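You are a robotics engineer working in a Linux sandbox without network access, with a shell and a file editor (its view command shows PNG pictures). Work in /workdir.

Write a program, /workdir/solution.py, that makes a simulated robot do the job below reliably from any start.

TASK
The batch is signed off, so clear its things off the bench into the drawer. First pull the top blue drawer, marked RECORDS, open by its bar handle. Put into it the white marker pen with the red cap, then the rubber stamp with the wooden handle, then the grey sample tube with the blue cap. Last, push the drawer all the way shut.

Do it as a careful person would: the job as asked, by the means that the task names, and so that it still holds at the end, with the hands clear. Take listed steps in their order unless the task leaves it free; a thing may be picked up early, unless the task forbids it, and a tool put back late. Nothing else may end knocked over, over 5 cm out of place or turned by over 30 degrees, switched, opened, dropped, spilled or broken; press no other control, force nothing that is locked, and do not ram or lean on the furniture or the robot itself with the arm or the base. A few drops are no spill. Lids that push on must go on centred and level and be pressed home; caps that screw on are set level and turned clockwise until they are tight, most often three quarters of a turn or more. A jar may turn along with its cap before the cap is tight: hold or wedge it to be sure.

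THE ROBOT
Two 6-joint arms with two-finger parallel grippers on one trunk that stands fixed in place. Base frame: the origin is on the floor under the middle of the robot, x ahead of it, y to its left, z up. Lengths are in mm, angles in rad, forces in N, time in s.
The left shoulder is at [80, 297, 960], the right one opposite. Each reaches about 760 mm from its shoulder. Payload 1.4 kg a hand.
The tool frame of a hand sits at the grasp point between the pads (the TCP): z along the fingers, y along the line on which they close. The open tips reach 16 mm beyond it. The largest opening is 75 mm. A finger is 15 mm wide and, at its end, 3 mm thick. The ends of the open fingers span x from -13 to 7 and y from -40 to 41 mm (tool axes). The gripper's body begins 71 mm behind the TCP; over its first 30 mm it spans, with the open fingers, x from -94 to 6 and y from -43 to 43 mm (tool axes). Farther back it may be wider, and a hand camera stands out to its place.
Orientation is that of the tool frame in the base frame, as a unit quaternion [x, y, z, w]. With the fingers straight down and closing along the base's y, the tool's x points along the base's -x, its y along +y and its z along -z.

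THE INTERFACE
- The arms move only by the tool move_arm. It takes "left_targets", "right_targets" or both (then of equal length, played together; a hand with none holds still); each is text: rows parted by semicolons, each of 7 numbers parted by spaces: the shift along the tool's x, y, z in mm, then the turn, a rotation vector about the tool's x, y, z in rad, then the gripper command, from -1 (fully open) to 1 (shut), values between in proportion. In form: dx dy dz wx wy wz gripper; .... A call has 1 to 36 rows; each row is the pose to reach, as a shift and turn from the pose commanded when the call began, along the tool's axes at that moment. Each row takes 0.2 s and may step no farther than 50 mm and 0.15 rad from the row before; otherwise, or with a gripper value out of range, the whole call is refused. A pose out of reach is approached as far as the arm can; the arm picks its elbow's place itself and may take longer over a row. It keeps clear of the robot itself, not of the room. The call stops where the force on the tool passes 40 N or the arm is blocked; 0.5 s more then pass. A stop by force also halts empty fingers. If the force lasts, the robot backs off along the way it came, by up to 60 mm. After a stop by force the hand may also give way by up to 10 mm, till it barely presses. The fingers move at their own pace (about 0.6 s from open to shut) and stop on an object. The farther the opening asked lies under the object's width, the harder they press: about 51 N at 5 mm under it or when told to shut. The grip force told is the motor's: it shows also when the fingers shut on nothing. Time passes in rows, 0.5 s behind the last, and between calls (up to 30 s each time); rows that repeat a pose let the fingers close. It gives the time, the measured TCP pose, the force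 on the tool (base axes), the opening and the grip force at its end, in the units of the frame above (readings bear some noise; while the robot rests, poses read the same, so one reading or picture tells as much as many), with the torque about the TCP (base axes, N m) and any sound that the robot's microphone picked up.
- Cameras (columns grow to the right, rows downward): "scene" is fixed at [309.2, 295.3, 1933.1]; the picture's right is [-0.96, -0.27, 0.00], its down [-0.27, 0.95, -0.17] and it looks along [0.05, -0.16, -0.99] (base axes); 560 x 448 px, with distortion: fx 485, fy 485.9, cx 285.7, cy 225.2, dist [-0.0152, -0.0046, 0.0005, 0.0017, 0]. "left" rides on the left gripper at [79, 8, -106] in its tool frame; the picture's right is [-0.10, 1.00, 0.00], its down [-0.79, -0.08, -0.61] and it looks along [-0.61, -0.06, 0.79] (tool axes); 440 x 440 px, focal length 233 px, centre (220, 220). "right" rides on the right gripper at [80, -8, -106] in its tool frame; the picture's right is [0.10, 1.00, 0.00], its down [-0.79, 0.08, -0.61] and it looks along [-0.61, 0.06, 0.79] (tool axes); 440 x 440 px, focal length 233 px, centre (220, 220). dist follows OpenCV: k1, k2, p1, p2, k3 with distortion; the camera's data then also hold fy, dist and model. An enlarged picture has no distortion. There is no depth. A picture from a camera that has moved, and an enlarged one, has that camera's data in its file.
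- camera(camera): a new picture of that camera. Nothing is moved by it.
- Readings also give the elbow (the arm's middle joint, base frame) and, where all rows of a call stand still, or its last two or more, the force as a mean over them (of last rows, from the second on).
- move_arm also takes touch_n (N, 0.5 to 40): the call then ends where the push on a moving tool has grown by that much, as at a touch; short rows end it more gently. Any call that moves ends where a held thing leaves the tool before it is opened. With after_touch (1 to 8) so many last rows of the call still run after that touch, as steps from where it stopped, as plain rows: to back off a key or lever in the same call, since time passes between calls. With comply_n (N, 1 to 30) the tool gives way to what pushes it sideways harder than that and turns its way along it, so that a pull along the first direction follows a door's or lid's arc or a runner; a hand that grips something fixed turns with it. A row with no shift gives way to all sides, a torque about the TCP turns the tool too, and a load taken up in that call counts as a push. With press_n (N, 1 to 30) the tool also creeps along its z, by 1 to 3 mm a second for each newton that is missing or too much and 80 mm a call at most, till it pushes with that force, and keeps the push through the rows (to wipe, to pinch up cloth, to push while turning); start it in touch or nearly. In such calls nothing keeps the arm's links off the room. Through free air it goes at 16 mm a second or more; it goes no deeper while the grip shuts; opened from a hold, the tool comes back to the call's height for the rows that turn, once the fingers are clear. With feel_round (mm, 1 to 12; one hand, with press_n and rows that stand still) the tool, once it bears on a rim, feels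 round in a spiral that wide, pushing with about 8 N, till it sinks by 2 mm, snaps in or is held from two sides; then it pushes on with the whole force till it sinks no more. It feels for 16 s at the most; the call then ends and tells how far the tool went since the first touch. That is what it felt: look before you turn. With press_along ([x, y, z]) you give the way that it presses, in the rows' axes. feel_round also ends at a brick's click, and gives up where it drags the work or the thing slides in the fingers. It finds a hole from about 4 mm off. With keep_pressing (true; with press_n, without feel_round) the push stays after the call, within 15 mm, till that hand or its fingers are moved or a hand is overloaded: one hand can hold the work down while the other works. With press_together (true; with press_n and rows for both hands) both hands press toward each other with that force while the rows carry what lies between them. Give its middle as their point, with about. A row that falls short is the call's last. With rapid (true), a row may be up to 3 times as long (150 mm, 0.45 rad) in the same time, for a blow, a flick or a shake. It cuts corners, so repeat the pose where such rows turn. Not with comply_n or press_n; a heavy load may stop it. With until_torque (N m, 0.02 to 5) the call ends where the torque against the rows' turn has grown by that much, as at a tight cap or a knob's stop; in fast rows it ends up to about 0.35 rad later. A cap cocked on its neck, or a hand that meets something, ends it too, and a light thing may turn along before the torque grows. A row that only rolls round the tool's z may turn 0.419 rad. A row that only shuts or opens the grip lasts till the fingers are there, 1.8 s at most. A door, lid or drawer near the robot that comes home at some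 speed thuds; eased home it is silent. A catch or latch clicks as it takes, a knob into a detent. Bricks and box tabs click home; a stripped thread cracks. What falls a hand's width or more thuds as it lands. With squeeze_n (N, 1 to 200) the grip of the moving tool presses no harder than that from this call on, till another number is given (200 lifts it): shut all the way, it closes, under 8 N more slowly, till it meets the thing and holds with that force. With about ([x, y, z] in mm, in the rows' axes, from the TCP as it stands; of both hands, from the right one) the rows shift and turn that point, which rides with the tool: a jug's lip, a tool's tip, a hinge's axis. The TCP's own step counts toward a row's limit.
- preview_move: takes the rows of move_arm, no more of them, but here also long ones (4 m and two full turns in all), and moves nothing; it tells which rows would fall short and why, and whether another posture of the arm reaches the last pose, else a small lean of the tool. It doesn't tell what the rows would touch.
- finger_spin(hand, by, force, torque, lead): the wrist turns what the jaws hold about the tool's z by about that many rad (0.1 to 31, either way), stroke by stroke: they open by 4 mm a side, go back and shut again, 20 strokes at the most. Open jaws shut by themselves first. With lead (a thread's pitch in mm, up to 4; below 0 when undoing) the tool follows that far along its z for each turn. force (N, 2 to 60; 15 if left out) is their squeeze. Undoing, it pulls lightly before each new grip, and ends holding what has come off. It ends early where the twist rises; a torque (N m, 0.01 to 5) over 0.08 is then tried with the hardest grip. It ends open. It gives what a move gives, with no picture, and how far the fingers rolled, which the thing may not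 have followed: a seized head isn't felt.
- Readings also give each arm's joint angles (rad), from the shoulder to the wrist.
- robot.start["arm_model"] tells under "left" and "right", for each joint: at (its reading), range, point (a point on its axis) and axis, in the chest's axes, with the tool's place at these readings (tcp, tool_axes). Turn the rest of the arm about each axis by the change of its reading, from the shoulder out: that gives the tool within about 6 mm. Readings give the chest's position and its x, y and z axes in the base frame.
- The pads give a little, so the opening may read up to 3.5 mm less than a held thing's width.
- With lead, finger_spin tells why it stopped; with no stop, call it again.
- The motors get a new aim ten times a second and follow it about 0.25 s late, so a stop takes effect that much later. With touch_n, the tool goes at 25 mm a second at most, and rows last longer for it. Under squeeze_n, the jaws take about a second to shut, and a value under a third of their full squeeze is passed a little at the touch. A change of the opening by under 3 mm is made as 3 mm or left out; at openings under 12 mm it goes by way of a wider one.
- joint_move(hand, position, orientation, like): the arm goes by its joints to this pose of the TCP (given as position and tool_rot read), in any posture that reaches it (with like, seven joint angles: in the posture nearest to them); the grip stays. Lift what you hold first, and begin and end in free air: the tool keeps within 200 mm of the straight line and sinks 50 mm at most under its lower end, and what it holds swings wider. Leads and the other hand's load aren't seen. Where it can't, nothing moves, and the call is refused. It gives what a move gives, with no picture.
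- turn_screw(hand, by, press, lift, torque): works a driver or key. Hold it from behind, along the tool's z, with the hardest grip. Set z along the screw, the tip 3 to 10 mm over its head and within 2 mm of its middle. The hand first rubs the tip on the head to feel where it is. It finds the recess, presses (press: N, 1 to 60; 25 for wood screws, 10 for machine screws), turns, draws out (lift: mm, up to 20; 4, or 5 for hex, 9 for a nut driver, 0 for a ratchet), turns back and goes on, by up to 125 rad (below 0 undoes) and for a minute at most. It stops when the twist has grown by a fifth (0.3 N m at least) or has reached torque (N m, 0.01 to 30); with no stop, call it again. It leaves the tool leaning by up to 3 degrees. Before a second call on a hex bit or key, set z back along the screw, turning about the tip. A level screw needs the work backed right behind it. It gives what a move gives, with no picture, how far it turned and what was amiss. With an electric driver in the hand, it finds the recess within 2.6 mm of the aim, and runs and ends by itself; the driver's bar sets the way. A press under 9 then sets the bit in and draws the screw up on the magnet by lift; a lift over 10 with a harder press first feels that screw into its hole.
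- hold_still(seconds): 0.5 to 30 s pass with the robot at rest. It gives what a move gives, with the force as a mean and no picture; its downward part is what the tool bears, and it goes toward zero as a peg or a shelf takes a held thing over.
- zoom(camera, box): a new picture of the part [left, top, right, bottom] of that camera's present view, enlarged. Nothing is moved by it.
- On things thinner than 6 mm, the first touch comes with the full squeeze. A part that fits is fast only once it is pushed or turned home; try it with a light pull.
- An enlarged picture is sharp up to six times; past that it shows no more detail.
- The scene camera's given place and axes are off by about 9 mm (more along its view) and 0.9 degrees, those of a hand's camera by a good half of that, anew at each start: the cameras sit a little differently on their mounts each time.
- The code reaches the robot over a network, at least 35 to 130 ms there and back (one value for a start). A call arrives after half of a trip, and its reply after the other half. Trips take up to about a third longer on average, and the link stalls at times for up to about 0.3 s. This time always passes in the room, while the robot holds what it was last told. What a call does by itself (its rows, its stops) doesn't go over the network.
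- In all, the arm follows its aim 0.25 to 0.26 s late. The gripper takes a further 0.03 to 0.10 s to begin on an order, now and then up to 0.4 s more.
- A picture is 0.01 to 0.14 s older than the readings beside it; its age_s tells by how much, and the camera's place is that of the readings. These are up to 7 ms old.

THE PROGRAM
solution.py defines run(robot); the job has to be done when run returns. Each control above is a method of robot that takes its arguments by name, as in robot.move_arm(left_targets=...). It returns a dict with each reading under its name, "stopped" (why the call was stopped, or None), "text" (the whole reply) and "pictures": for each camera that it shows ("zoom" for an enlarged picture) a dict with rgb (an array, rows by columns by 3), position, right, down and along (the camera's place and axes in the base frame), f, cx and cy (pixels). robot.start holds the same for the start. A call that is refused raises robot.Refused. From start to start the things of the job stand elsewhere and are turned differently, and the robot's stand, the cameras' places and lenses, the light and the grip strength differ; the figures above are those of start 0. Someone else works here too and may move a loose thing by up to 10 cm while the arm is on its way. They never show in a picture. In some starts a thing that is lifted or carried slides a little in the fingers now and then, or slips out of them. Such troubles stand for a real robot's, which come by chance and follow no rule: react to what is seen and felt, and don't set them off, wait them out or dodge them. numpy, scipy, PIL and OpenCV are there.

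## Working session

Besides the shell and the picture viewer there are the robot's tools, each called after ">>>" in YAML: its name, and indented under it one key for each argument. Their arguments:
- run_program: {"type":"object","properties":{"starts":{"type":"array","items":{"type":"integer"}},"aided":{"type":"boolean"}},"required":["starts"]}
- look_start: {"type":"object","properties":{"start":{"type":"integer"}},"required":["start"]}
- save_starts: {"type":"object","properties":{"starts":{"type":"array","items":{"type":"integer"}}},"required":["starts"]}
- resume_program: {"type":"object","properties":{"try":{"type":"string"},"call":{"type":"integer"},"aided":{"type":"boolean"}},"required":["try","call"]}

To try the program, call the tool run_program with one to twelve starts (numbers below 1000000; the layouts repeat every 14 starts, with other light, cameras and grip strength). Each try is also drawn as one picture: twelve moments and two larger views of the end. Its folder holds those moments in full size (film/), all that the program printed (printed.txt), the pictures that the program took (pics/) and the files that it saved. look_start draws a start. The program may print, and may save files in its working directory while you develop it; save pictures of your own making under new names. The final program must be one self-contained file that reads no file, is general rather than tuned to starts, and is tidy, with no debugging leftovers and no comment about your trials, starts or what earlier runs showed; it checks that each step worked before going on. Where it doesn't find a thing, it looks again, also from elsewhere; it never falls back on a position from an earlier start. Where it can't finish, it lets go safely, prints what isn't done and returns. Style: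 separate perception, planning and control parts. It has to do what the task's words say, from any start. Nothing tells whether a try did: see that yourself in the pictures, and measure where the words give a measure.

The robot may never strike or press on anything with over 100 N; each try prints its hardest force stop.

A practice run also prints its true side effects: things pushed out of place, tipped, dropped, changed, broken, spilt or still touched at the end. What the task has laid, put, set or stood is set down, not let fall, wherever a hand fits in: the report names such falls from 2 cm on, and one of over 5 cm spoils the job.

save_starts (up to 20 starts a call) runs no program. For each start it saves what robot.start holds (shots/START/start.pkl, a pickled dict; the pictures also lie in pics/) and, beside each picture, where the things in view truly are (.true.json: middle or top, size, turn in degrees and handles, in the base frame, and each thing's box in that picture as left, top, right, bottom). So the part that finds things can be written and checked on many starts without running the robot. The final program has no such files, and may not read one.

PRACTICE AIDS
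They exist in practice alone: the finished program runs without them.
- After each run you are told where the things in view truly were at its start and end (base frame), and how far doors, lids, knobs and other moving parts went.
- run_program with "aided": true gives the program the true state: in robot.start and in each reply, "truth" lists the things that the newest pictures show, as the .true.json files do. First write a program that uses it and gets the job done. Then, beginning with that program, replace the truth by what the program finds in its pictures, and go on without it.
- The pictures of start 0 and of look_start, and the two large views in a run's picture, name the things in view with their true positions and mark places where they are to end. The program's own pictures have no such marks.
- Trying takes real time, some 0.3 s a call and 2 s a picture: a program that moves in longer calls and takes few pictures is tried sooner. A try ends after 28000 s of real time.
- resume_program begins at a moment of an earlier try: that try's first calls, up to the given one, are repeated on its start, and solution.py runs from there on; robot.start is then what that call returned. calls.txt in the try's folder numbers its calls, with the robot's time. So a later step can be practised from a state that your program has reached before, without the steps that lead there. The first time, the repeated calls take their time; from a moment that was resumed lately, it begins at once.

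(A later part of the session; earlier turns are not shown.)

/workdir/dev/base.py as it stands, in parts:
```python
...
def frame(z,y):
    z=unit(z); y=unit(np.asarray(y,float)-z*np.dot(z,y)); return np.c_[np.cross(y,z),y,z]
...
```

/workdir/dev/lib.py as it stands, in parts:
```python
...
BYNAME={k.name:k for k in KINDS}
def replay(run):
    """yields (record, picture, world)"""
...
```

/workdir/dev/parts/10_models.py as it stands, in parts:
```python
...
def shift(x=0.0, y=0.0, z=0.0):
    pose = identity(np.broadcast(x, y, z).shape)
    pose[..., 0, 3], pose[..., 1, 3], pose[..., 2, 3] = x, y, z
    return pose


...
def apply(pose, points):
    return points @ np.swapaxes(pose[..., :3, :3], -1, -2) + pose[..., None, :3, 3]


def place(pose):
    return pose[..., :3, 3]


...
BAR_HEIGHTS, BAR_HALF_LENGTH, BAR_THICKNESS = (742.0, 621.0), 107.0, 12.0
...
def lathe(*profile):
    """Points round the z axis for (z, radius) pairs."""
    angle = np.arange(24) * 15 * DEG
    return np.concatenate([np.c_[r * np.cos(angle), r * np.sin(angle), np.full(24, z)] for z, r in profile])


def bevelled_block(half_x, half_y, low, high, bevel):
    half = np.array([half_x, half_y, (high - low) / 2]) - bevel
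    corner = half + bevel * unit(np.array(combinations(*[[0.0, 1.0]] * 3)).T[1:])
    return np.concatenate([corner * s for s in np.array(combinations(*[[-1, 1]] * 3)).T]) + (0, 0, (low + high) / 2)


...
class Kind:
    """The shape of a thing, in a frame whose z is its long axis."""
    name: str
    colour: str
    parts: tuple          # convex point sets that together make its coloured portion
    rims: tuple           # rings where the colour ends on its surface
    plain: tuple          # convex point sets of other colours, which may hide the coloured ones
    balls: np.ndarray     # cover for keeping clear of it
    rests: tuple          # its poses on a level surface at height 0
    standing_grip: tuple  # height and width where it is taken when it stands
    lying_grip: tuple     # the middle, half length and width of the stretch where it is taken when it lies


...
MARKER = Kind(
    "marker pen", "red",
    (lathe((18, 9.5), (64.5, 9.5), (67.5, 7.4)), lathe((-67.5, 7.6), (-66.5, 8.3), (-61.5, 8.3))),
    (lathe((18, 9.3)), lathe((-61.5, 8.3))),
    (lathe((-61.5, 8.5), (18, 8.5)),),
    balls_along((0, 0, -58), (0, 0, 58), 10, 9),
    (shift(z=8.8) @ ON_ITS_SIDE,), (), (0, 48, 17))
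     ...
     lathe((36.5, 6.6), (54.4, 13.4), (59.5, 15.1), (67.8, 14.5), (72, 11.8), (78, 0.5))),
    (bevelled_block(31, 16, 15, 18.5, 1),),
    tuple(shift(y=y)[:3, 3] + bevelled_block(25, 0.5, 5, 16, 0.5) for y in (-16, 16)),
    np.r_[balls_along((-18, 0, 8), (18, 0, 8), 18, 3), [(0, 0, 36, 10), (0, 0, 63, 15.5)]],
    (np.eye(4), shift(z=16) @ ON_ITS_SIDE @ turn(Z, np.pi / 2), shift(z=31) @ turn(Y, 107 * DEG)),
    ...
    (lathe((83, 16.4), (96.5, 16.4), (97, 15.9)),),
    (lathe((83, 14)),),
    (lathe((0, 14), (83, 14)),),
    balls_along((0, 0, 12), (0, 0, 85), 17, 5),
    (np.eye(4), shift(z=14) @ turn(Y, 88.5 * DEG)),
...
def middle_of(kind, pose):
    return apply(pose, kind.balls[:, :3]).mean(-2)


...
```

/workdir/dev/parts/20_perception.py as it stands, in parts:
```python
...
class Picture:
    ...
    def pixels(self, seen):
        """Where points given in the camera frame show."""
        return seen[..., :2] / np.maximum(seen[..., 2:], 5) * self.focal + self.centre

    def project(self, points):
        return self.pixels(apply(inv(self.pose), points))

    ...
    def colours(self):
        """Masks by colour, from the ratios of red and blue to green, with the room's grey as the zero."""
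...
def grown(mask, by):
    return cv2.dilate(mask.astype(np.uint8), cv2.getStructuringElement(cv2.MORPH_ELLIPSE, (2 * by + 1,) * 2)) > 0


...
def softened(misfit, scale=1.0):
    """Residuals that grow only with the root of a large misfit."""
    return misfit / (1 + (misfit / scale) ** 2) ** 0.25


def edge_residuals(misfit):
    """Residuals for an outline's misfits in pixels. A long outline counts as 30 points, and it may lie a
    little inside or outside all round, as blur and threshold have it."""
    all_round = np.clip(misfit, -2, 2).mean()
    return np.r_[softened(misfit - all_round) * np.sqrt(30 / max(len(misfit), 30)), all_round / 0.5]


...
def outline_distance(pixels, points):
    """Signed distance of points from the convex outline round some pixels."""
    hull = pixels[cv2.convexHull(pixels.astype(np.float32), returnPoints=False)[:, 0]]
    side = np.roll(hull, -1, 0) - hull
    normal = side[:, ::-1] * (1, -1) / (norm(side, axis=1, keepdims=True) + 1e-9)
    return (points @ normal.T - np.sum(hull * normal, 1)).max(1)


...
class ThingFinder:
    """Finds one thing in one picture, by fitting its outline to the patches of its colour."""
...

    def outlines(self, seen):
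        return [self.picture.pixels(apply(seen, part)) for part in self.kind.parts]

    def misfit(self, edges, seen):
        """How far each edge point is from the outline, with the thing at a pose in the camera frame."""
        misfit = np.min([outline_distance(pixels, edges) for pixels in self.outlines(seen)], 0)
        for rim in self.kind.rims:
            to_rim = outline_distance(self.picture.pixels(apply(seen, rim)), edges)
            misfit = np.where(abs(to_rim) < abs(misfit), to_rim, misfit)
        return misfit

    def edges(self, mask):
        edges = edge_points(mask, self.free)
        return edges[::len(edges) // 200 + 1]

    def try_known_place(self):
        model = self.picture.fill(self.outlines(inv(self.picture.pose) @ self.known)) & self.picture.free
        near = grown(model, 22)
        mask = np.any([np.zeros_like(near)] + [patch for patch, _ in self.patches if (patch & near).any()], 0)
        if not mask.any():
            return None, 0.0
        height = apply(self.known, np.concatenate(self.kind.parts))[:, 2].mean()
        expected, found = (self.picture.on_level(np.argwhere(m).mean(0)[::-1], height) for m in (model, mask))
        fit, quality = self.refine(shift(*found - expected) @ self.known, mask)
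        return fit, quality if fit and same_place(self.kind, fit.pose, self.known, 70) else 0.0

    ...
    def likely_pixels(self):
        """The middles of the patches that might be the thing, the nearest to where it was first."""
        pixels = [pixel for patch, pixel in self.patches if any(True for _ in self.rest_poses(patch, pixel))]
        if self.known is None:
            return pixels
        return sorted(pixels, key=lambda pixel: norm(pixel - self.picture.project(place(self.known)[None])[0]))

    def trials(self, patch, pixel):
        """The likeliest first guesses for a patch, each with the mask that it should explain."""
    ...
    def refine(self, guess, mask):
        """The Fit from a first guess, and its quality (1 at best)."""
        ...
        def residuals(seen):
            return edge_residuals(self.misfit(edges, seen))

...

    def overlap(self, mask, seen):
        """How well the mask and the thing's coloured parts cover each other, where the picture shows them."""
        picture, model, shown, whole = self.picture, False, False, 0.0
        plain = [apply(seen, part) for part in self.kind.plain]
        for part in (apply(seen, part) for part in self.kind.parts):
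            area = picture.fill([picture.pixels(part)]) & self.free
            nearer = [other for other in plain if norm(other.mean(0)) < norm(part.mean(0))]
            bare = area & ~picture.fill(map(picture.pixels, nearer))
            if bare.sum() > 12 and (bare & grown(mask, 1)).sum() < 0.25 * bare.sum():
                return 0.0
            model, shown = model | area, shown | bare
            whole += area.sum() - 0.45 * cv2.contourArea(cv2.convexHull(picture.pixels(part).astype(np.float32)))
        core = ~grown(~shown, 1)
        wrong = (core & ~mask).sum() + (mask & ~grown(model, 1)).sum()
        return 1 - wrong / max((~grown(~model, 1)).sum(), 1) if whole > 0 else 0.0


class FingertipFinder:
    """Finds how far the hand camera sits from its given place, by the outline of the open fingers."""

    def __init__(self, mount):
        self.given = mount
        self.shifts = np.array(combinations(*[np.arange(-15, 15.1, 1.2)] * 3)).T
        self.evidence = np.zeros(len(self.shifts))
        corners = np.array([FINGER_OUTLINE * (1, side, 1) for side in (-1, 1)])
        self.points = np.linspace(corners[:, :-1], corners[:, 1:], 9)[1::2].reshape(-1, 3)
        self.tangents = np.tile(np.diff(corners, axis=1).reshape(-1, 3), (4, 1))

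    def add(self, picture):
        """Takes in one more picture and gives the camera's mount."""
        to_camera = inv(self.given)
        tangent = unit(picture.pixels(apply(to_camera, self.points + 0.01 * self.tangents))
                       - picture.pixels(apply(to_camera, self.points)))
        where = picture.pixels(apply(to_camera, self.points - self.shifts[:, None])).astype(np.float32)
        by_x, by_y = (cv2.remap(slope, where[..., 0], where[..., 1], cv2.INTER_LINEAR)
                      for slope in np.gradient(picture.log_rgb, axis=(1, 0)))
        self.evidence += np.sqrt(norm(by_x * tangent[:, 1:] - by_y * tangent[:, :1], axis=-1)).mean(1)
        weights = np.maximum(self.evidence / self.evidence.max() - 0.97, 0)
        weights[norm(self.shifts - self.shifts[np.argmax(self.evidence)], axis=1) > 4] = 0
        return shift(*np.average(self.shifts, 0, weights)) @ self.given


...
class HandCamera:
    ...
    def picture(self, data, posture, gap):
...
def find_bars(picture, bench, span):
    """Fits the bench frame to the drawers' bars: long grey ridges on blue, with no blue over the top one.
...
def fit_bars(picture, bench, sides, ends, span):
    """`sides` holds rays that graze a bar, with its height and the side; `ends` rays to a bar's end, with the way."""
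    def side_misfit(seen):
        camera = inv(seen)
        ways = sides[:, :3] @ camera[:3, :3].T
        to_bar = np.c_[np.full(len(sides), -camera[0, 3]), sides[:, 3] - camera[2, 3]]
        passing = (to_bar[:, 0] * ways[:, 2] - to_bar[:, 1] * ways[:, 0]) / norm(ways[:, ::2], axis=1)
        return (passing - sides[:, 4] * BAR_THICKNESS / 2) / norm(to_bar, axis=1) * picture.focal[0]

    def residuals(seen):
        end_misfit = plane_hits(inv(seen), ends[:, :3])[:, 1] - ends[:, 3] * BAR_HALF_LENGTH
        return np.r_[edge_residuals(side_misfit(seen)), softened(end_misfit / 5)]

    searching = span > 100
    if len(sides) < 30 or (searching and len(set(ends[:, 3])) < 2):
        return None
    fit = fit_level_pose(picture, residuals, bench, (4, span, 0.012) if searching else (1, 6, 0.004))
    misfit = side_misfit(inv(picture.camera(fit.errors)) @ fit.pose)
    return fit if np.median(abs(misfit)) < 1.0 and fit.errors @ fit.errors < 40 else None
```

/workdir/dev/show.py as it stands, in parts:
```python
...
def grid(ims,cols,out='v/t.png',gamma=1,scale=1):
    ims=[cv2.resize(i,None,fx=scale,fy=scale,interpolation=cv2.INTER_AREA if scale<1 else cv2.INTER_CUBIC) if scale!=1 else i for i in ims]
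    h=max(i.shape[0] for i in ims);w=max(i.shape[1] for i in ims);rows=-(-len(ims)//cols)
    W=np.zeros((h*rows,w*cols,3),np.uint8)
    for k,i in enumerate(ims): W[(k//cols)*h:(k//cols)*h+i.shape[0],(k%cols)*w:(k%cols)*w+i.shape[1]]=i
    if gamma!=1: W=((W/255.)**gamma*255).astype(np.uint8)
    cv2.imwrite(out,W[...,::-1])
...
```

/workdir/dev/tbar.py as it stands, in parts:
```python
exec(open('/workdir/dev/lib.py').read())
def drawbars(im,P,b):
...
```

View /workdir/runs/015_start25/film.png

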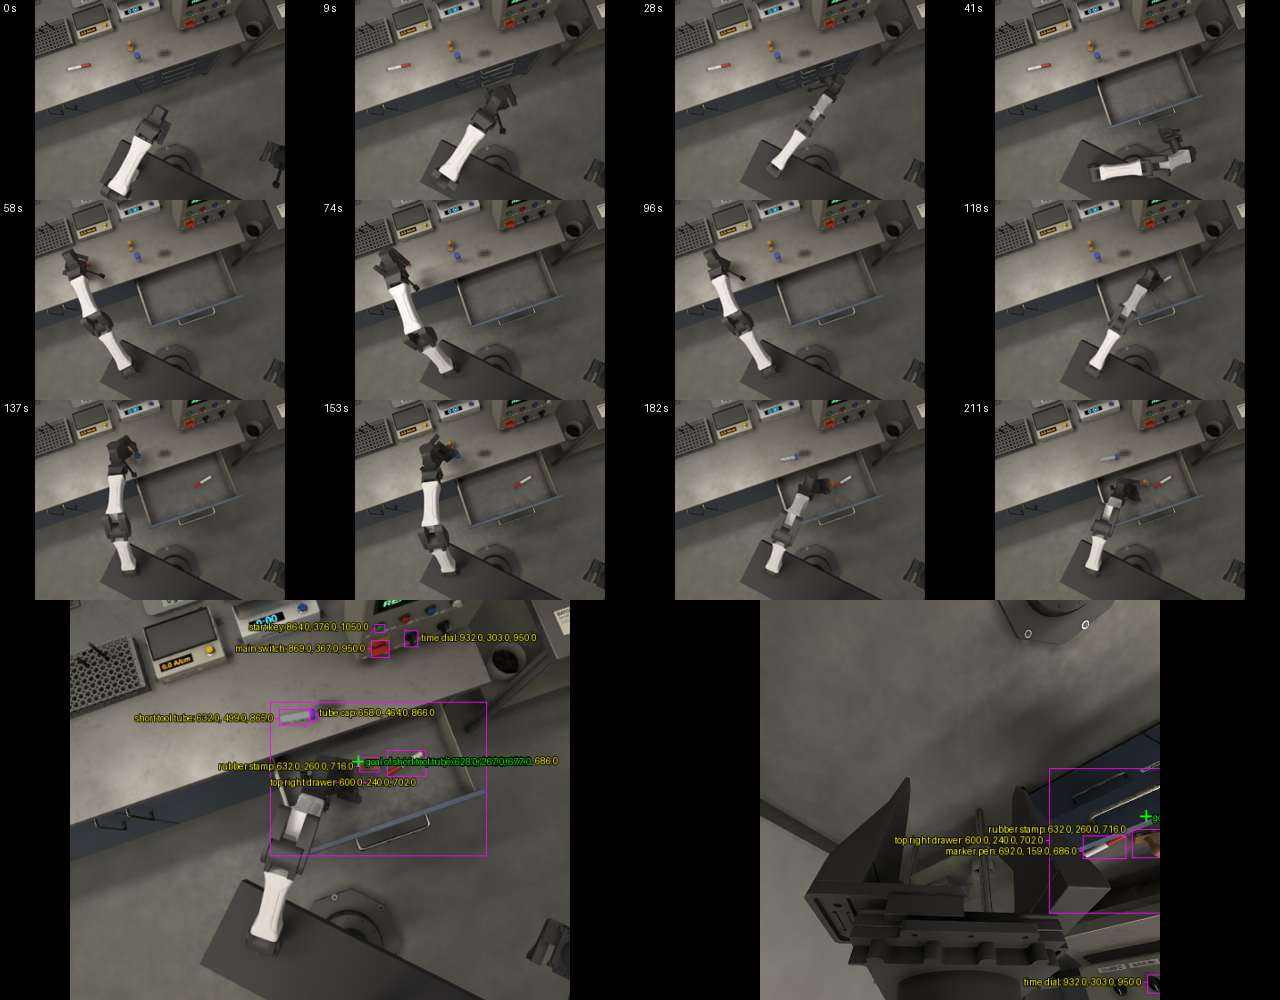

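```bash
cd /workdir && sed -n '32,200p' runs/015_start25/log.txt | grep -A32 '#30 rubber' | cut -c1-250 ; sed -n '30,200p' runs/015_start23/log.txt | cut -c1-140 | head -40
```

```text
    #30 rubber stamp [654. 596. 875.] h-165 c4 e0.6 jump[-1.7 -0.1 -2.2]
  take(left,G(rubber stamp s4.9 gap75 tilt56))->True  [0.0s]
   glide([652. 598. 910.])->True lag[ 4.4  1.5 16. ] gap74.8 t165 [0.0s]
   settle(2)->None lag[ 4.2  3.6 13.3] gap74.5 t168 [0.0s]
   shut(25)->None lag[ -7.5  -2.8 -35.7] gap29.2 t171 [0.0s]
   glide([640. 597. 945.])->True lag[ -3.8  -4.3 -19.2] gap29.2 t173 [0.0s]
  set_down(left,G(rubber stamp s4.9 gap75 tilt56),plan_landing_in_drawer)->EXC  [3.2s]
   glide([596. 246. 749.])->True lag[-0.6  2.1 -3.6] gap29.2 t184 [0.0s]
   lower_onto([596. 246. 737.],30)->False lag[2.7 2.5 1.7] gap29.2 t199 [0.1s]
    glide([596. 246. 745.])->True lag[ 0.4  1.  -1. ] gap29.2 t186 [0.0s]
    glide([596. 246. 741.])->True lag[ 0.5  2.1 -1.8] gap29.2 t187 [0.0s]
    glide([596. 246. 737.])->True lag[1.3 2.4 0. ] gap29.2 t188 [0.0s]
    glide([596. 246. 733.])->True lag[ 0.4  2.4 -1.4] gap29.2 t189 [0.0s]
    glide([596. 246. 729.])->True lag[ 0.8  2.4 -1.4] gap29.2 t190 [0.0s]
    glide([596. 246. 725.])->True lag[ 0.3  2.4 -1.8] gap29.2 t192 [0.0s]
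    glide([596. 246. 721.])->True lag[-0.1  2.4 -2. ] gap29.2 t193 [0.0s]
    glide([596. 246. 717.])->True lag[ 0.8  2.4 -2.4] gap29.2 t194 [0.0s]
    glide([596. 246. 713.])->True lag[ 0.3  2.4 -2.1] gap29.2 t195 [0.0s]
    glide([596. 246. 709.])->True lag[ 0.7  2.4 -0.6] gap29.2 t197 [0.0s]
    glide([596. 246. 705.])->True lag[ 0.2  1.3 -1.5] gap29.2 t198 [0.0s]
    glide([596. 246. 701.])->True lag[2.7 2.5 1.7] gap29.2 t199 [0.0s]
let_go()->None  [0.0s]
 lower_onto([599. 248. 703.],300)->True lag[2.1 1.1 0.3] gap29.2 t205 [0.0s]
  glide([599. 248. 697.])->True lag[ 6.6 -0.   6.2] gap29.2 t203 [0.0s]
  glide([599. 248. 693.])->True lag[ 8.9  1.2 10.6] gap29.2 t204 [0.0s]
  glide([599. 248. 704.])->True lag[2.1 1.1 0.3] gap29.2 t205 [0.0s]
 glide([570. 273. 729.])->True lag[-4.9 -1.8 -5.4] gap56.4 t209 [0.0s]
left errors [ 1.5 -0.4  2.1 -4.2  0.2  2.2] [-16.7  -9.6   5.4] mount [1.8 0.6 6.6]
right errors [0. 0. 0. 0. 0. 0.] [0. 0. 0.] mount [0. 0. 0.]
  glide([547.  24. 742.])->True lag[ 0.5 -1.7  2.7] gap46.0 t31 [0.0s]
  settle(3)->None lag[-0.4 -0.7 -1.4] gap46.0 t32 [0.0s]
  shut(40)->None lag[ 0.1 -1.5 -1.2] gap12.0 t34 [0.0s]
 slide_drawer(left,240.0,20.0)->True opening 218.1 lag[22.  -3.7  9.7] gap12.0 t39 [0.0s]
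 glide([305.  23. 800.])->True lag[-2.4  3.2 -2.8] gap46.0 t44 [0.0s]
stow(marker pen)->EXC  [5.1s]
 search(marker pen)->EXC  [5.1s]
  look_from_above([Kind(name='marker pen', colou)->None  [0.1s]
  park(left)->None  [0.1s]
   go(left,arr)->True [ 266.  473. 1000.] lag[-1.3 -0.9 -0.4] gap75.0 t51 [0.0s]
  park(right)->None  [0.0s]
  look_from_above([Kind(name='marker pen', colou)->None  [0.2s]
  park(right)->None  [0.0s]
  look_over(left,arr,marker pen,arr)->False  [0.3s]
   go(left,arr)->True [367. 302. 866.] lag[-3.7  0.5 -5.3] gap75.0 t54 [0.0s]
   look(left,marker pen)->False  [0.2s]
  park(right)->None  [0.0s]
  look_over(left,arr,marker pen,arr)->False  [0.2s]
   go(left,arr)->True [408. 115. 926.] lag[ 1.5 -0.2 -1.6] gap75.0 t58 [0.0s]
   look(left,marker pen)->False  [0.2s]
  park(left)->None  [0.1s]
   go(left,arr)->True [263. 473. 999.] lag[-3.3 -0.6 -1.1] gap75.0 t62 [0.0s]
  look_over(right,arr,marker pen,arr)->False  [0.2s]
   go(right,arr)->True [ 387. -302.  863.] lag[ 0.1  1.3 -0.4] gap75.0 t64 [0.0s]
   look(right,marker pen)->False  [0.2s]
  park(right)->None  [0.0s]
   go(right,arr)->True [ 327. -347. 1003.] lag[ 0.7 -0.1  2.8] gap75.0 t67 [0.0s]
  look_over(left,arr,marker pen,arr)->False  [0.7s]
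   go(left,arr)->True [ 409.  367. 1009.] lag[-2.6 -1.4 -6.5] gap75.0 t70 [0.0s]
   look(left,marker pen)->False  [0.6s]
    #16 sample tube [624. 385. 898.] h174 c5 e1.1 jump[ -6.9  -2.1 -10.1]
    #16 rubber stamp [730. 201. 875.] h-2 c4 e1.1 jump[ 1.6 -0.3 -0.8]
  park(right)->None  [0.0s]
  look_over(left,arr,marker pen,arr)->False  [0.4s]
   go(left,arr)->True [ 591.  385. 1036.] lag[ 4.4 -0.2  1.2] gap75.0 t73 [0.0s]
   look(left,marker pen)->False  [0.3s]
    #17 sample tube [624. 385. 898.] h173 c1 e0.1 jump[ 1.3 -0.9  0.9]
    #17 rubber stamp [731. 201. 875.] h-3 c4 e0.2 jump[-0.7 -1.   0.2]
  park(right)->None  [0.0s]
  look_over(left,arr,marker pen,arr)->False  [0.5s]
```

View /workdir/runs/015_start23/views0.png

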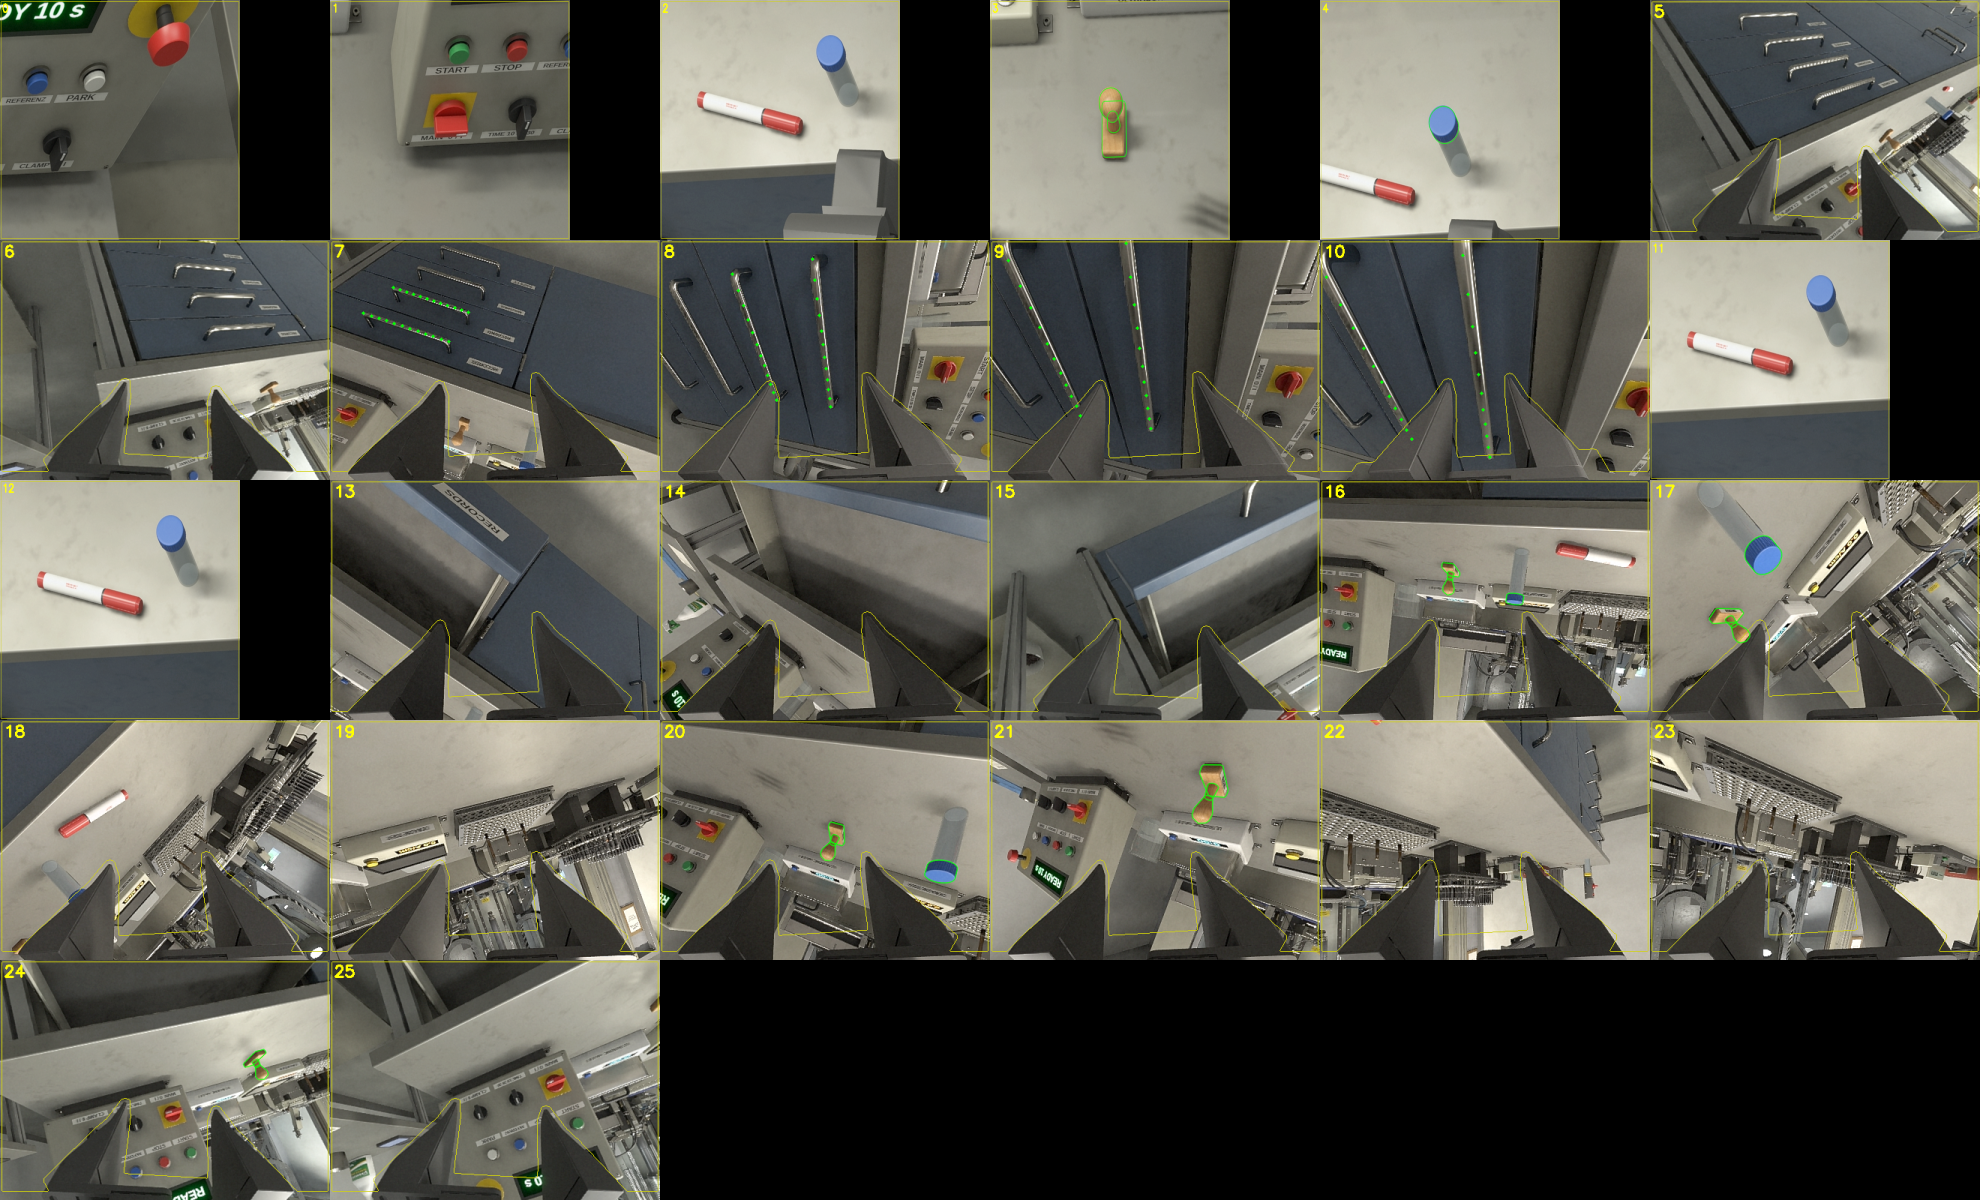

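```bash
cd /workdir && cat dev/show.py | head -20; cat > dev/mask.py <<'E'
exec(open('/workdir/dev/lib.py').read())
# mask.py run:n:what ...
ims=[]
for a in sys.argv[1:]:
    run,n,what=a.split(':')
    for r,P,w in replay(glob.glob('/workdir/runs/'+run)[0]):
        if r['n']==int(n) and what in r['what']:
            if what=='bars': m=P.colours['cabinet']; box=(0,0,440,330); print(a,find_bars(P,r['frame'],r['span']) is not None)
            else:
                k=BYNAME[r['what']]; F=ThingFinder(P,w,k); m=P.colours[k.colour]
                res=[F.refine(*t) for p in F.patches[:5] for t in F.trials(*p)]
                if F.known is not None: res=[F.try_known_place()]+res
                print(a,[(f and (middle_of(k,f.pose).round().tolist(),round(f.cost),round(f.errors@f.errors)),round(q,2)) for f,q in res])
                c=P.project(middle_of(k,F.known)[None])[0] if F.known is not None else (F.likely_pixels() or [np.array([220,160])])[0]
                x,y=np.clip(c-100,0,np.array(P.rgb.shape[1::-1])-200).astype(int); box=(x,y,x+200,y+200)
            im=P.rgb.copy(); im2=(P.rgb*0.6).astype(np.uint8); im2[m]=(0,255,0)
            for i in (im,im2): ims.append(cv2.resize(i[box[1]:box[3],box[0]:box[2]],(330,330)))
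            break
while len(ims)%4: ims.append(ims[0]*0)
W=np.vstack([np.hstack(ims[i:i+4]) for i in range(0,len(ims),4)]); cv2.imwrite('/workdir/v/t.png',((W[...,::-1]/255.)**.8*255).astype(np.uint8))
E
python3 dev/mask.py 015_start23:2:marker 015_start23:16:marker 015_start23:5:bars 015_start23:6:bars 015_start25:24:stamp 015_start25:24:tube
```

```text
import sys,pickle,numpy as np,cv2,glob
def grid(ims,cols,out='v/t.png',gamma=1,scale=1):
    ims=[cv2.resize(i,None,fx=scale,fy=scale,interpolation=cv2.INTER_AREA if scale<1 else cv2.INTER_CUBIC) if scale!=1 else i for i in ims]
    h=max(i.shape[0] for i in ims);w=max(i.shape[1] for i in ims);rows=-(-len(ims)//cols)
    W=np.zeros((h*rows,w*cols,3),np.uint8)
    for k,i in enumerate(ims): W[(k//cols)*h:(k//cols)*h+i.shape[0],(k%cols)*w:(k%cols)*w+i.shape[1]]=i
    if gamma!=1: W=((W/255.)**gamma*255).astype(np.uint8)
    cv2.imwrite(out,W[...,::-1])
if __name__=='__main__':
    cols=int(sys.argv[1]);g=float(sys.argv[2]);sc=float(sys.argv[3])
    ims=[]
    for f in sys.argv[4:]:
        i=cv2.imread(f)[...,::-1].copy(); cv2.putText(i,f.split('/')[-1][:-4],(3,14),0,.5,(255,255,0),1); ims.append(i)
    grid(ims,cols,gamma=g,scale=sc)
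015_start23:2:marker [(([604.0, 517.0, 859.0], 14, 0), np.float64(0.7))]
015_start23:16:marker [(([594.0, 505.0, 859.0], 6, 0), np.float64(-0.02))]
015_start23:5:bars False
015_start23:6:bars False
015_start25:24:stamp [(None, 0.0)]
015_start25:24:tube [(([595.0, 517.0, 838.0], 20, 26), np.float64(0.9))]
```

View /workdir/v/t.png

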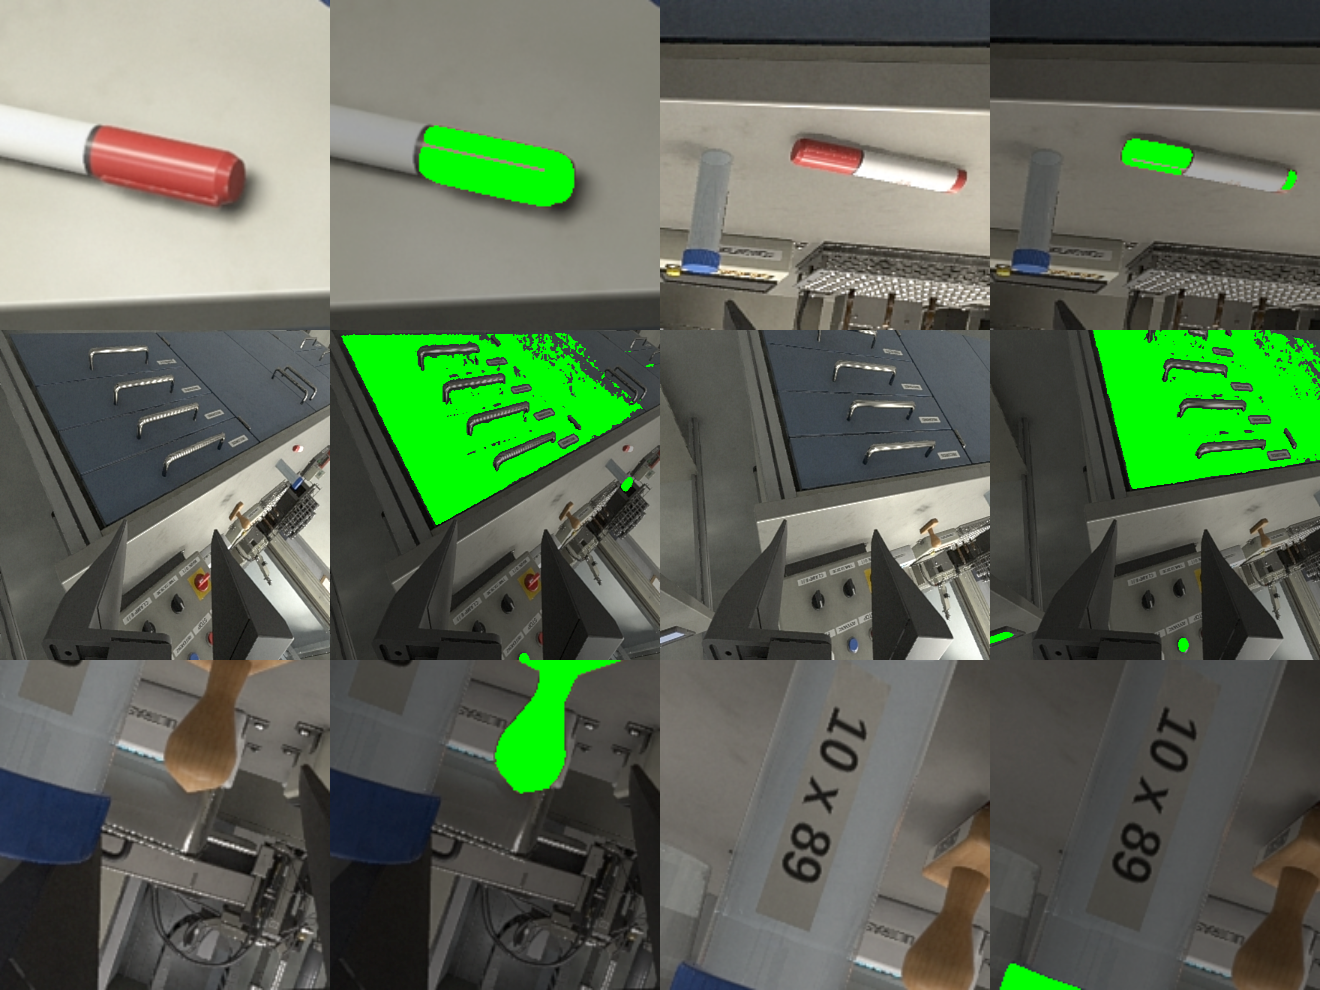

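```bash
cd /workdir && cat > /tmp/a.py <<'E'
exec(open('/workdir/dev/lib.py').read())
ims=[]
for r,P,w in replay('/workdir/runs/015_start23'):
    if r['n'] in (2,16,18) and r['what']=='marker pen':
        F=ThingFinder(P,w,MARKER)
        print([(p.sum(),c.round()) for p,c in F.patches[:8]])
        for p in F.patches[:5]:
            for g,m in F.trials(*p):
                f,q=F.refine(g,m); print(r['n'],m.sum(),q, f and f.cost)
                if f:
                    seen=inv(P.camera(f.errors))@f.pose; S=5
                    c=P.pixels(middle_of(MARKER,seen)); h=55 if P.doubts else 150; S=330/h/2*2
                    M=np.array([[S,0,-S*(c[0]-h)+(S-1)/2],[0,S,-S*(c[1]-h/2)+(S-1)/2]])
                    im=P.rgb.copy(); im[m]=im[m]//2+(0,100,0); im=cv2.warpAffine(im,M,(660,330),flags=cv2.INTER_NEAREST)
                    for px in F.outlines(seen): cv2.polylines(im,[(cv2.convexHull((px@M[:,:2].T+M[:,2]).astype(np.float32))).astype(np.int32)],True,(0,0,255),1)
                    ims.append(im)
    if r['n'] in (5,6) and r['what']=='bars':
        _fb=fit_bars
        def fit_bars(picture,bench,sides,ends,span):
            print('sides',len(sides),'ends',ends[:,3], 'heights',np.unique(sides[:,3],return_counts=True)); f=_fb(picture,bench,sides,ends,span); return f
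        _fl=fit_level_pose
        def fit_level_pose(*a,**k):
            f=_fl(*a,**k); print('fit',f.cost,f.errors@f.errors,place(f.pose)); return f
        print(find_bars(P,r['frame'],r['span']) is not None, place(r['frame'])); fit_bars=_fb; fit_level_pose=_fl
grid(ims,2,out='/workdir/v/t.png')
E
python3 /tmp/a.py
```

```text
[(np.int64(3108), array([285., 226.])), (np.int64(386), array([ 95., 184.]))]
2 3494 0.6960955391959457 14.151061205333242
sides 139 ends [-1.  1. -1.  1.] heights (array([621., 742.]), array([51, 88]))
fit 17.617534789870184 1.0442878964317552 [545.62 -46.99   0.  ]
False [ 545.78 -107.13    0.  ]
sides 144 ends [-1.  1. -1.  1.] heights (array([621., 742.]), array([61, 83]))
fit 16.842311545692404 2.3581948646148434 [545.21 -40.8    0.  ]
False [ 545.19 -277.13    0.  ]
[(np.int64(657), array([335.,  94.])), (np.int64(250), array([ 33., 147.])), (np.int64(95), array([ 10., 190.])), (np.int64(59), array([416., 109.]))]
16 716 -0.024535135253391842 6.133783813347961
[(np.int64(680), array([ 98., 141.])), (np.int64(55), array([166.,  98.]))]
18 735 -0.01484366671559568 3.71091667889892
```

View /workdir/v/t.png

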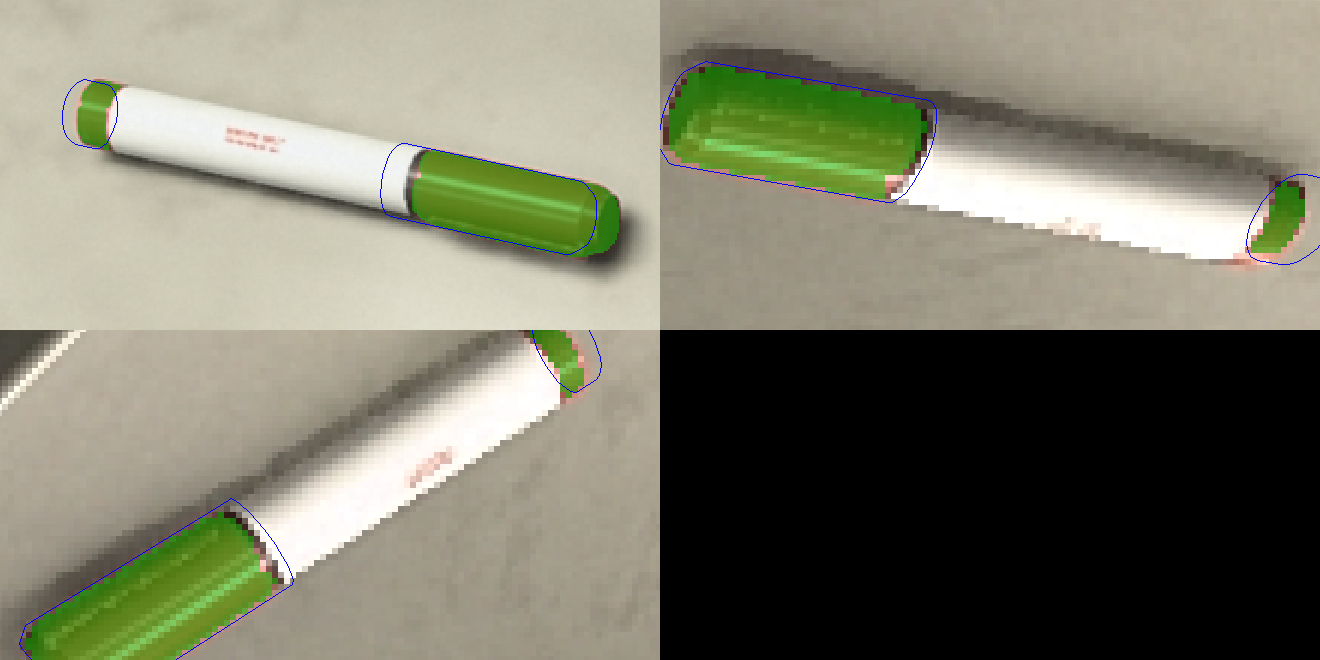

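```bash
cd /workdir && python3 - <<'E'
p='dev/parts/10_models.py'; s=open(p).read()
s=s.replace('''    rims: tuple           # rings where the colour ends on its surface
    plain: tuple          # convex point sets of other colours, which may hide the coloured ones
''','''    plain: tuple          # convex point sets of other colours, which hide the coloured ones behind them
    labels: tuple         # the same, for places that may or may not bear a label
''')
s=s.replace('''    (lathe((18, 9.3)), lathe((-61.5, 8.3))),
    (lathe((-61.5, 8.5), (18, 8.5)),),
''','''    (lathe((-61.5, 8.6), (18, 9)),), (),
''')
s=s.replace('''    (bevelled_block(31, 16, 15, 18.5, 1),),
    tuple(shift(y=y)[:3, 3] + bevelled_block(25, 0.5, 5, 16, 0.5) for y in (-16, 16)),
''','''    (), tuple(bevelled_block(25, 0.5, 4, 15, 0.5) + (0, y, 0) for y in (-16.5, 16.5)),
''')
s=s.replace('''    (lathe((83, 14)),),
    (lathe((0, 14), (83, 14)),),
''','''    (lathe((0, 14), (83, 14)),), (),
''')
open(p,'w').write(s)

p='dev/parts/20_perception.py'; s=open(p).read()
i=s.index('    def outlines(self, seen)'); j=s.index('    def edges(self, mask)')
s=s[:i]+'''    def outlines(self, seen):
        return [self.picture.pixels(apply(seen, part)) for part in self.kind.parts]

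    def in_front(self, covers, part, seen):
        """The outlines of those covers that lie on the camera's side of a part."""
        eye = -place(seen) @ seen[:3, :3]
        joints = [np.clip(cover.mean(0), part.min(0), part.max(0)) for cover in covers]
        return [self.picture.pixels(apply(seen, cover)) for cover, joint in zip(covers, joints)
                if (eye - joint) @ (cover.mean(0) - joint) > 0]

    def misfit(self, edges, seen):
        """How far each edge point is from the outline, with the thing at a pose in the camera frame."""
        misfit = np.min([np.max([outline_distance(outline, edges)] + [
            -outline_distance(cover, edges) for cover in self.in_front(self.kind.plain, part, seen)], 0)
            for part, outline in zip(self.kind.parts, self.outlines(seen))], 0)
        for label in self.in_front(self.kind.labels, self.kind.parts[0], seen):
            misfit = np.where(outline_distance(label, edges) < 1.5, np.maximum(misfit, 0), misfit)
        return misfit

'''+s[j:]
i=s.index('    def overlap(self'); j=s.index('class FingertipFinder')
s=s[:i]+'''    def overlap(self, mask, seen):
        """How well the mask and the thing's coloured parts cover each other, where the picture shows them."""
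        kind, fill, outlines = self.kind, self.picture.fill, self.outlines(seen)
        whole = sum(cv2.contourArea(cv2.convexHull(outline.astype(np.float32))) for outline in outlines)
        areas = [fill([outline]) & self.free for outline in outlines]
        bare = [area & ~fill(self.in_front(kind.plain + kind.labels, part, seen))
                for part, area in zip(kind.parts, areas)]
        missing = any(area.sum() > 12 and (area & grown(mask, 1)).sum() < 0.25 * area.sum() for area in bare)
        if missing or np.sum(areas) < 0.45 * whole:
            return 0.0
        core = ~grown(~np.any(bare, 0), 1)
        return 1 - ((core & ~mask).sum() + (mask & ~grown(np.any(areas, 0), 1)).sum()) / max(core.sum(), 1)


'''+s[j:]
s=s.replace("self.refine(shift(*found - expected) @ self.known, mask)","self.refine(shift(*(found - expected)[:2]) @ self.known, mask)")
s=s.replace('''def edge_residuals(misfit):
    """Residuals for an outline's misfits in pixels. A long outline counts as 30 points, and it may lie a
    little inside or outside all round, as blur and threshold have it."""
    all_round = np.clip(misfit, -2, 2).mean()
    return np.r_[softened(misfit - all_round) * np.sqrt(30 / max(len(misfit), 30)), all_round / 0.5]
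''','''def edge_residuals(misfit, bleed):
    """Residuals for an outline's misfits in pixels. A long outline counts as 30 points, and it may lie about
    `bleed` inside or outside all round, as blur and threshold have it."""
    all_round = np.clip(misfit, -4 * bleed, 4 * bleed).mean()
    return np.r_[softened(misfit - all_round) * np.sqrt(30 / max(len(misfit), 30)), all_round / bleed]
''')
s=s.replace("edge_residuals(self.misfit(edges, seen))","edge_residuals(self.misfit(edges, seen), 0.5)")
s=s.replace("return (passing - sides[:, 4] * BAR_THICKNESS / 2) / norm","return (passing * sides[:, 4] - BAR_THICKNESS / 2) / norm")
s=s.replace("edge_residuals(side_misfit(seen))","edge_residuals(side_misfit(seen), 1.0)")
s=s.replace("np.median(abs(misfit)) < 1.0 and","np.median(abs(misfit - np.median(misfit))) < 1.0 and")
open(p,'w').write(s)
E
python3 /tmp/a.py
```

```text
[(np.int64(3108), array([285., 226.])), (np.int64(386), array([ 95., 184.]))]
2 3494 -0.030370886393796172 7.592721598449043
sides 139 ends [-1.  1. -1.  1.] heights (array([621., 742.]), array([51, 88]))
fit 4.060265529749546 0.5943336790148575 [546.31 -31.15   0.  ]
True [ 545.78 -107.13    0.  ]
sides 144 ends [-1.  1. -1.  1.] heights (array([621., 742.]), array([61, 83]))
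fit 4.662054501681938 0.6168471271261324 [546.11 -27.63   0.  ]
True [ 545.19 -277.13    0.  ]
[(np.int64(657), array([335.,  94.])), (np.int64(250), array([ 33., 147.])), (np.int64(95), array([ 10., 190.])), (np.int64(59), array([416., 109.]))]
16 716 0.9208008221307363 6.8082214336080416
[(np.int64(680), array([ 98., 141.])), (np.int64(55), array([166.,  98.]))]
18 735 0.9591943339560834 3.5112756659087165
```

```bash
cd /workdir && sed -i 's/in (2,16,18)/in (2,16)/; s/in (5,6)/in ()/' /tmp/a.py && python3 /tmp/a.py
```

```text
[(np.int64(3108), array([285., 226.])), (np.int64(386), array([ 95., 184.]))]
2 3494 -0.030370886393796172 7.592721598449043
[(np.int64(657), array([335.,  94.])), (np.int64(250), array([ 33., 147.])), (np.int64(95), array([ 10., 190.])), (np.int64(59), array([416., 109.]))]
16 716 0.9208008221307363 6.8082214336080416
```

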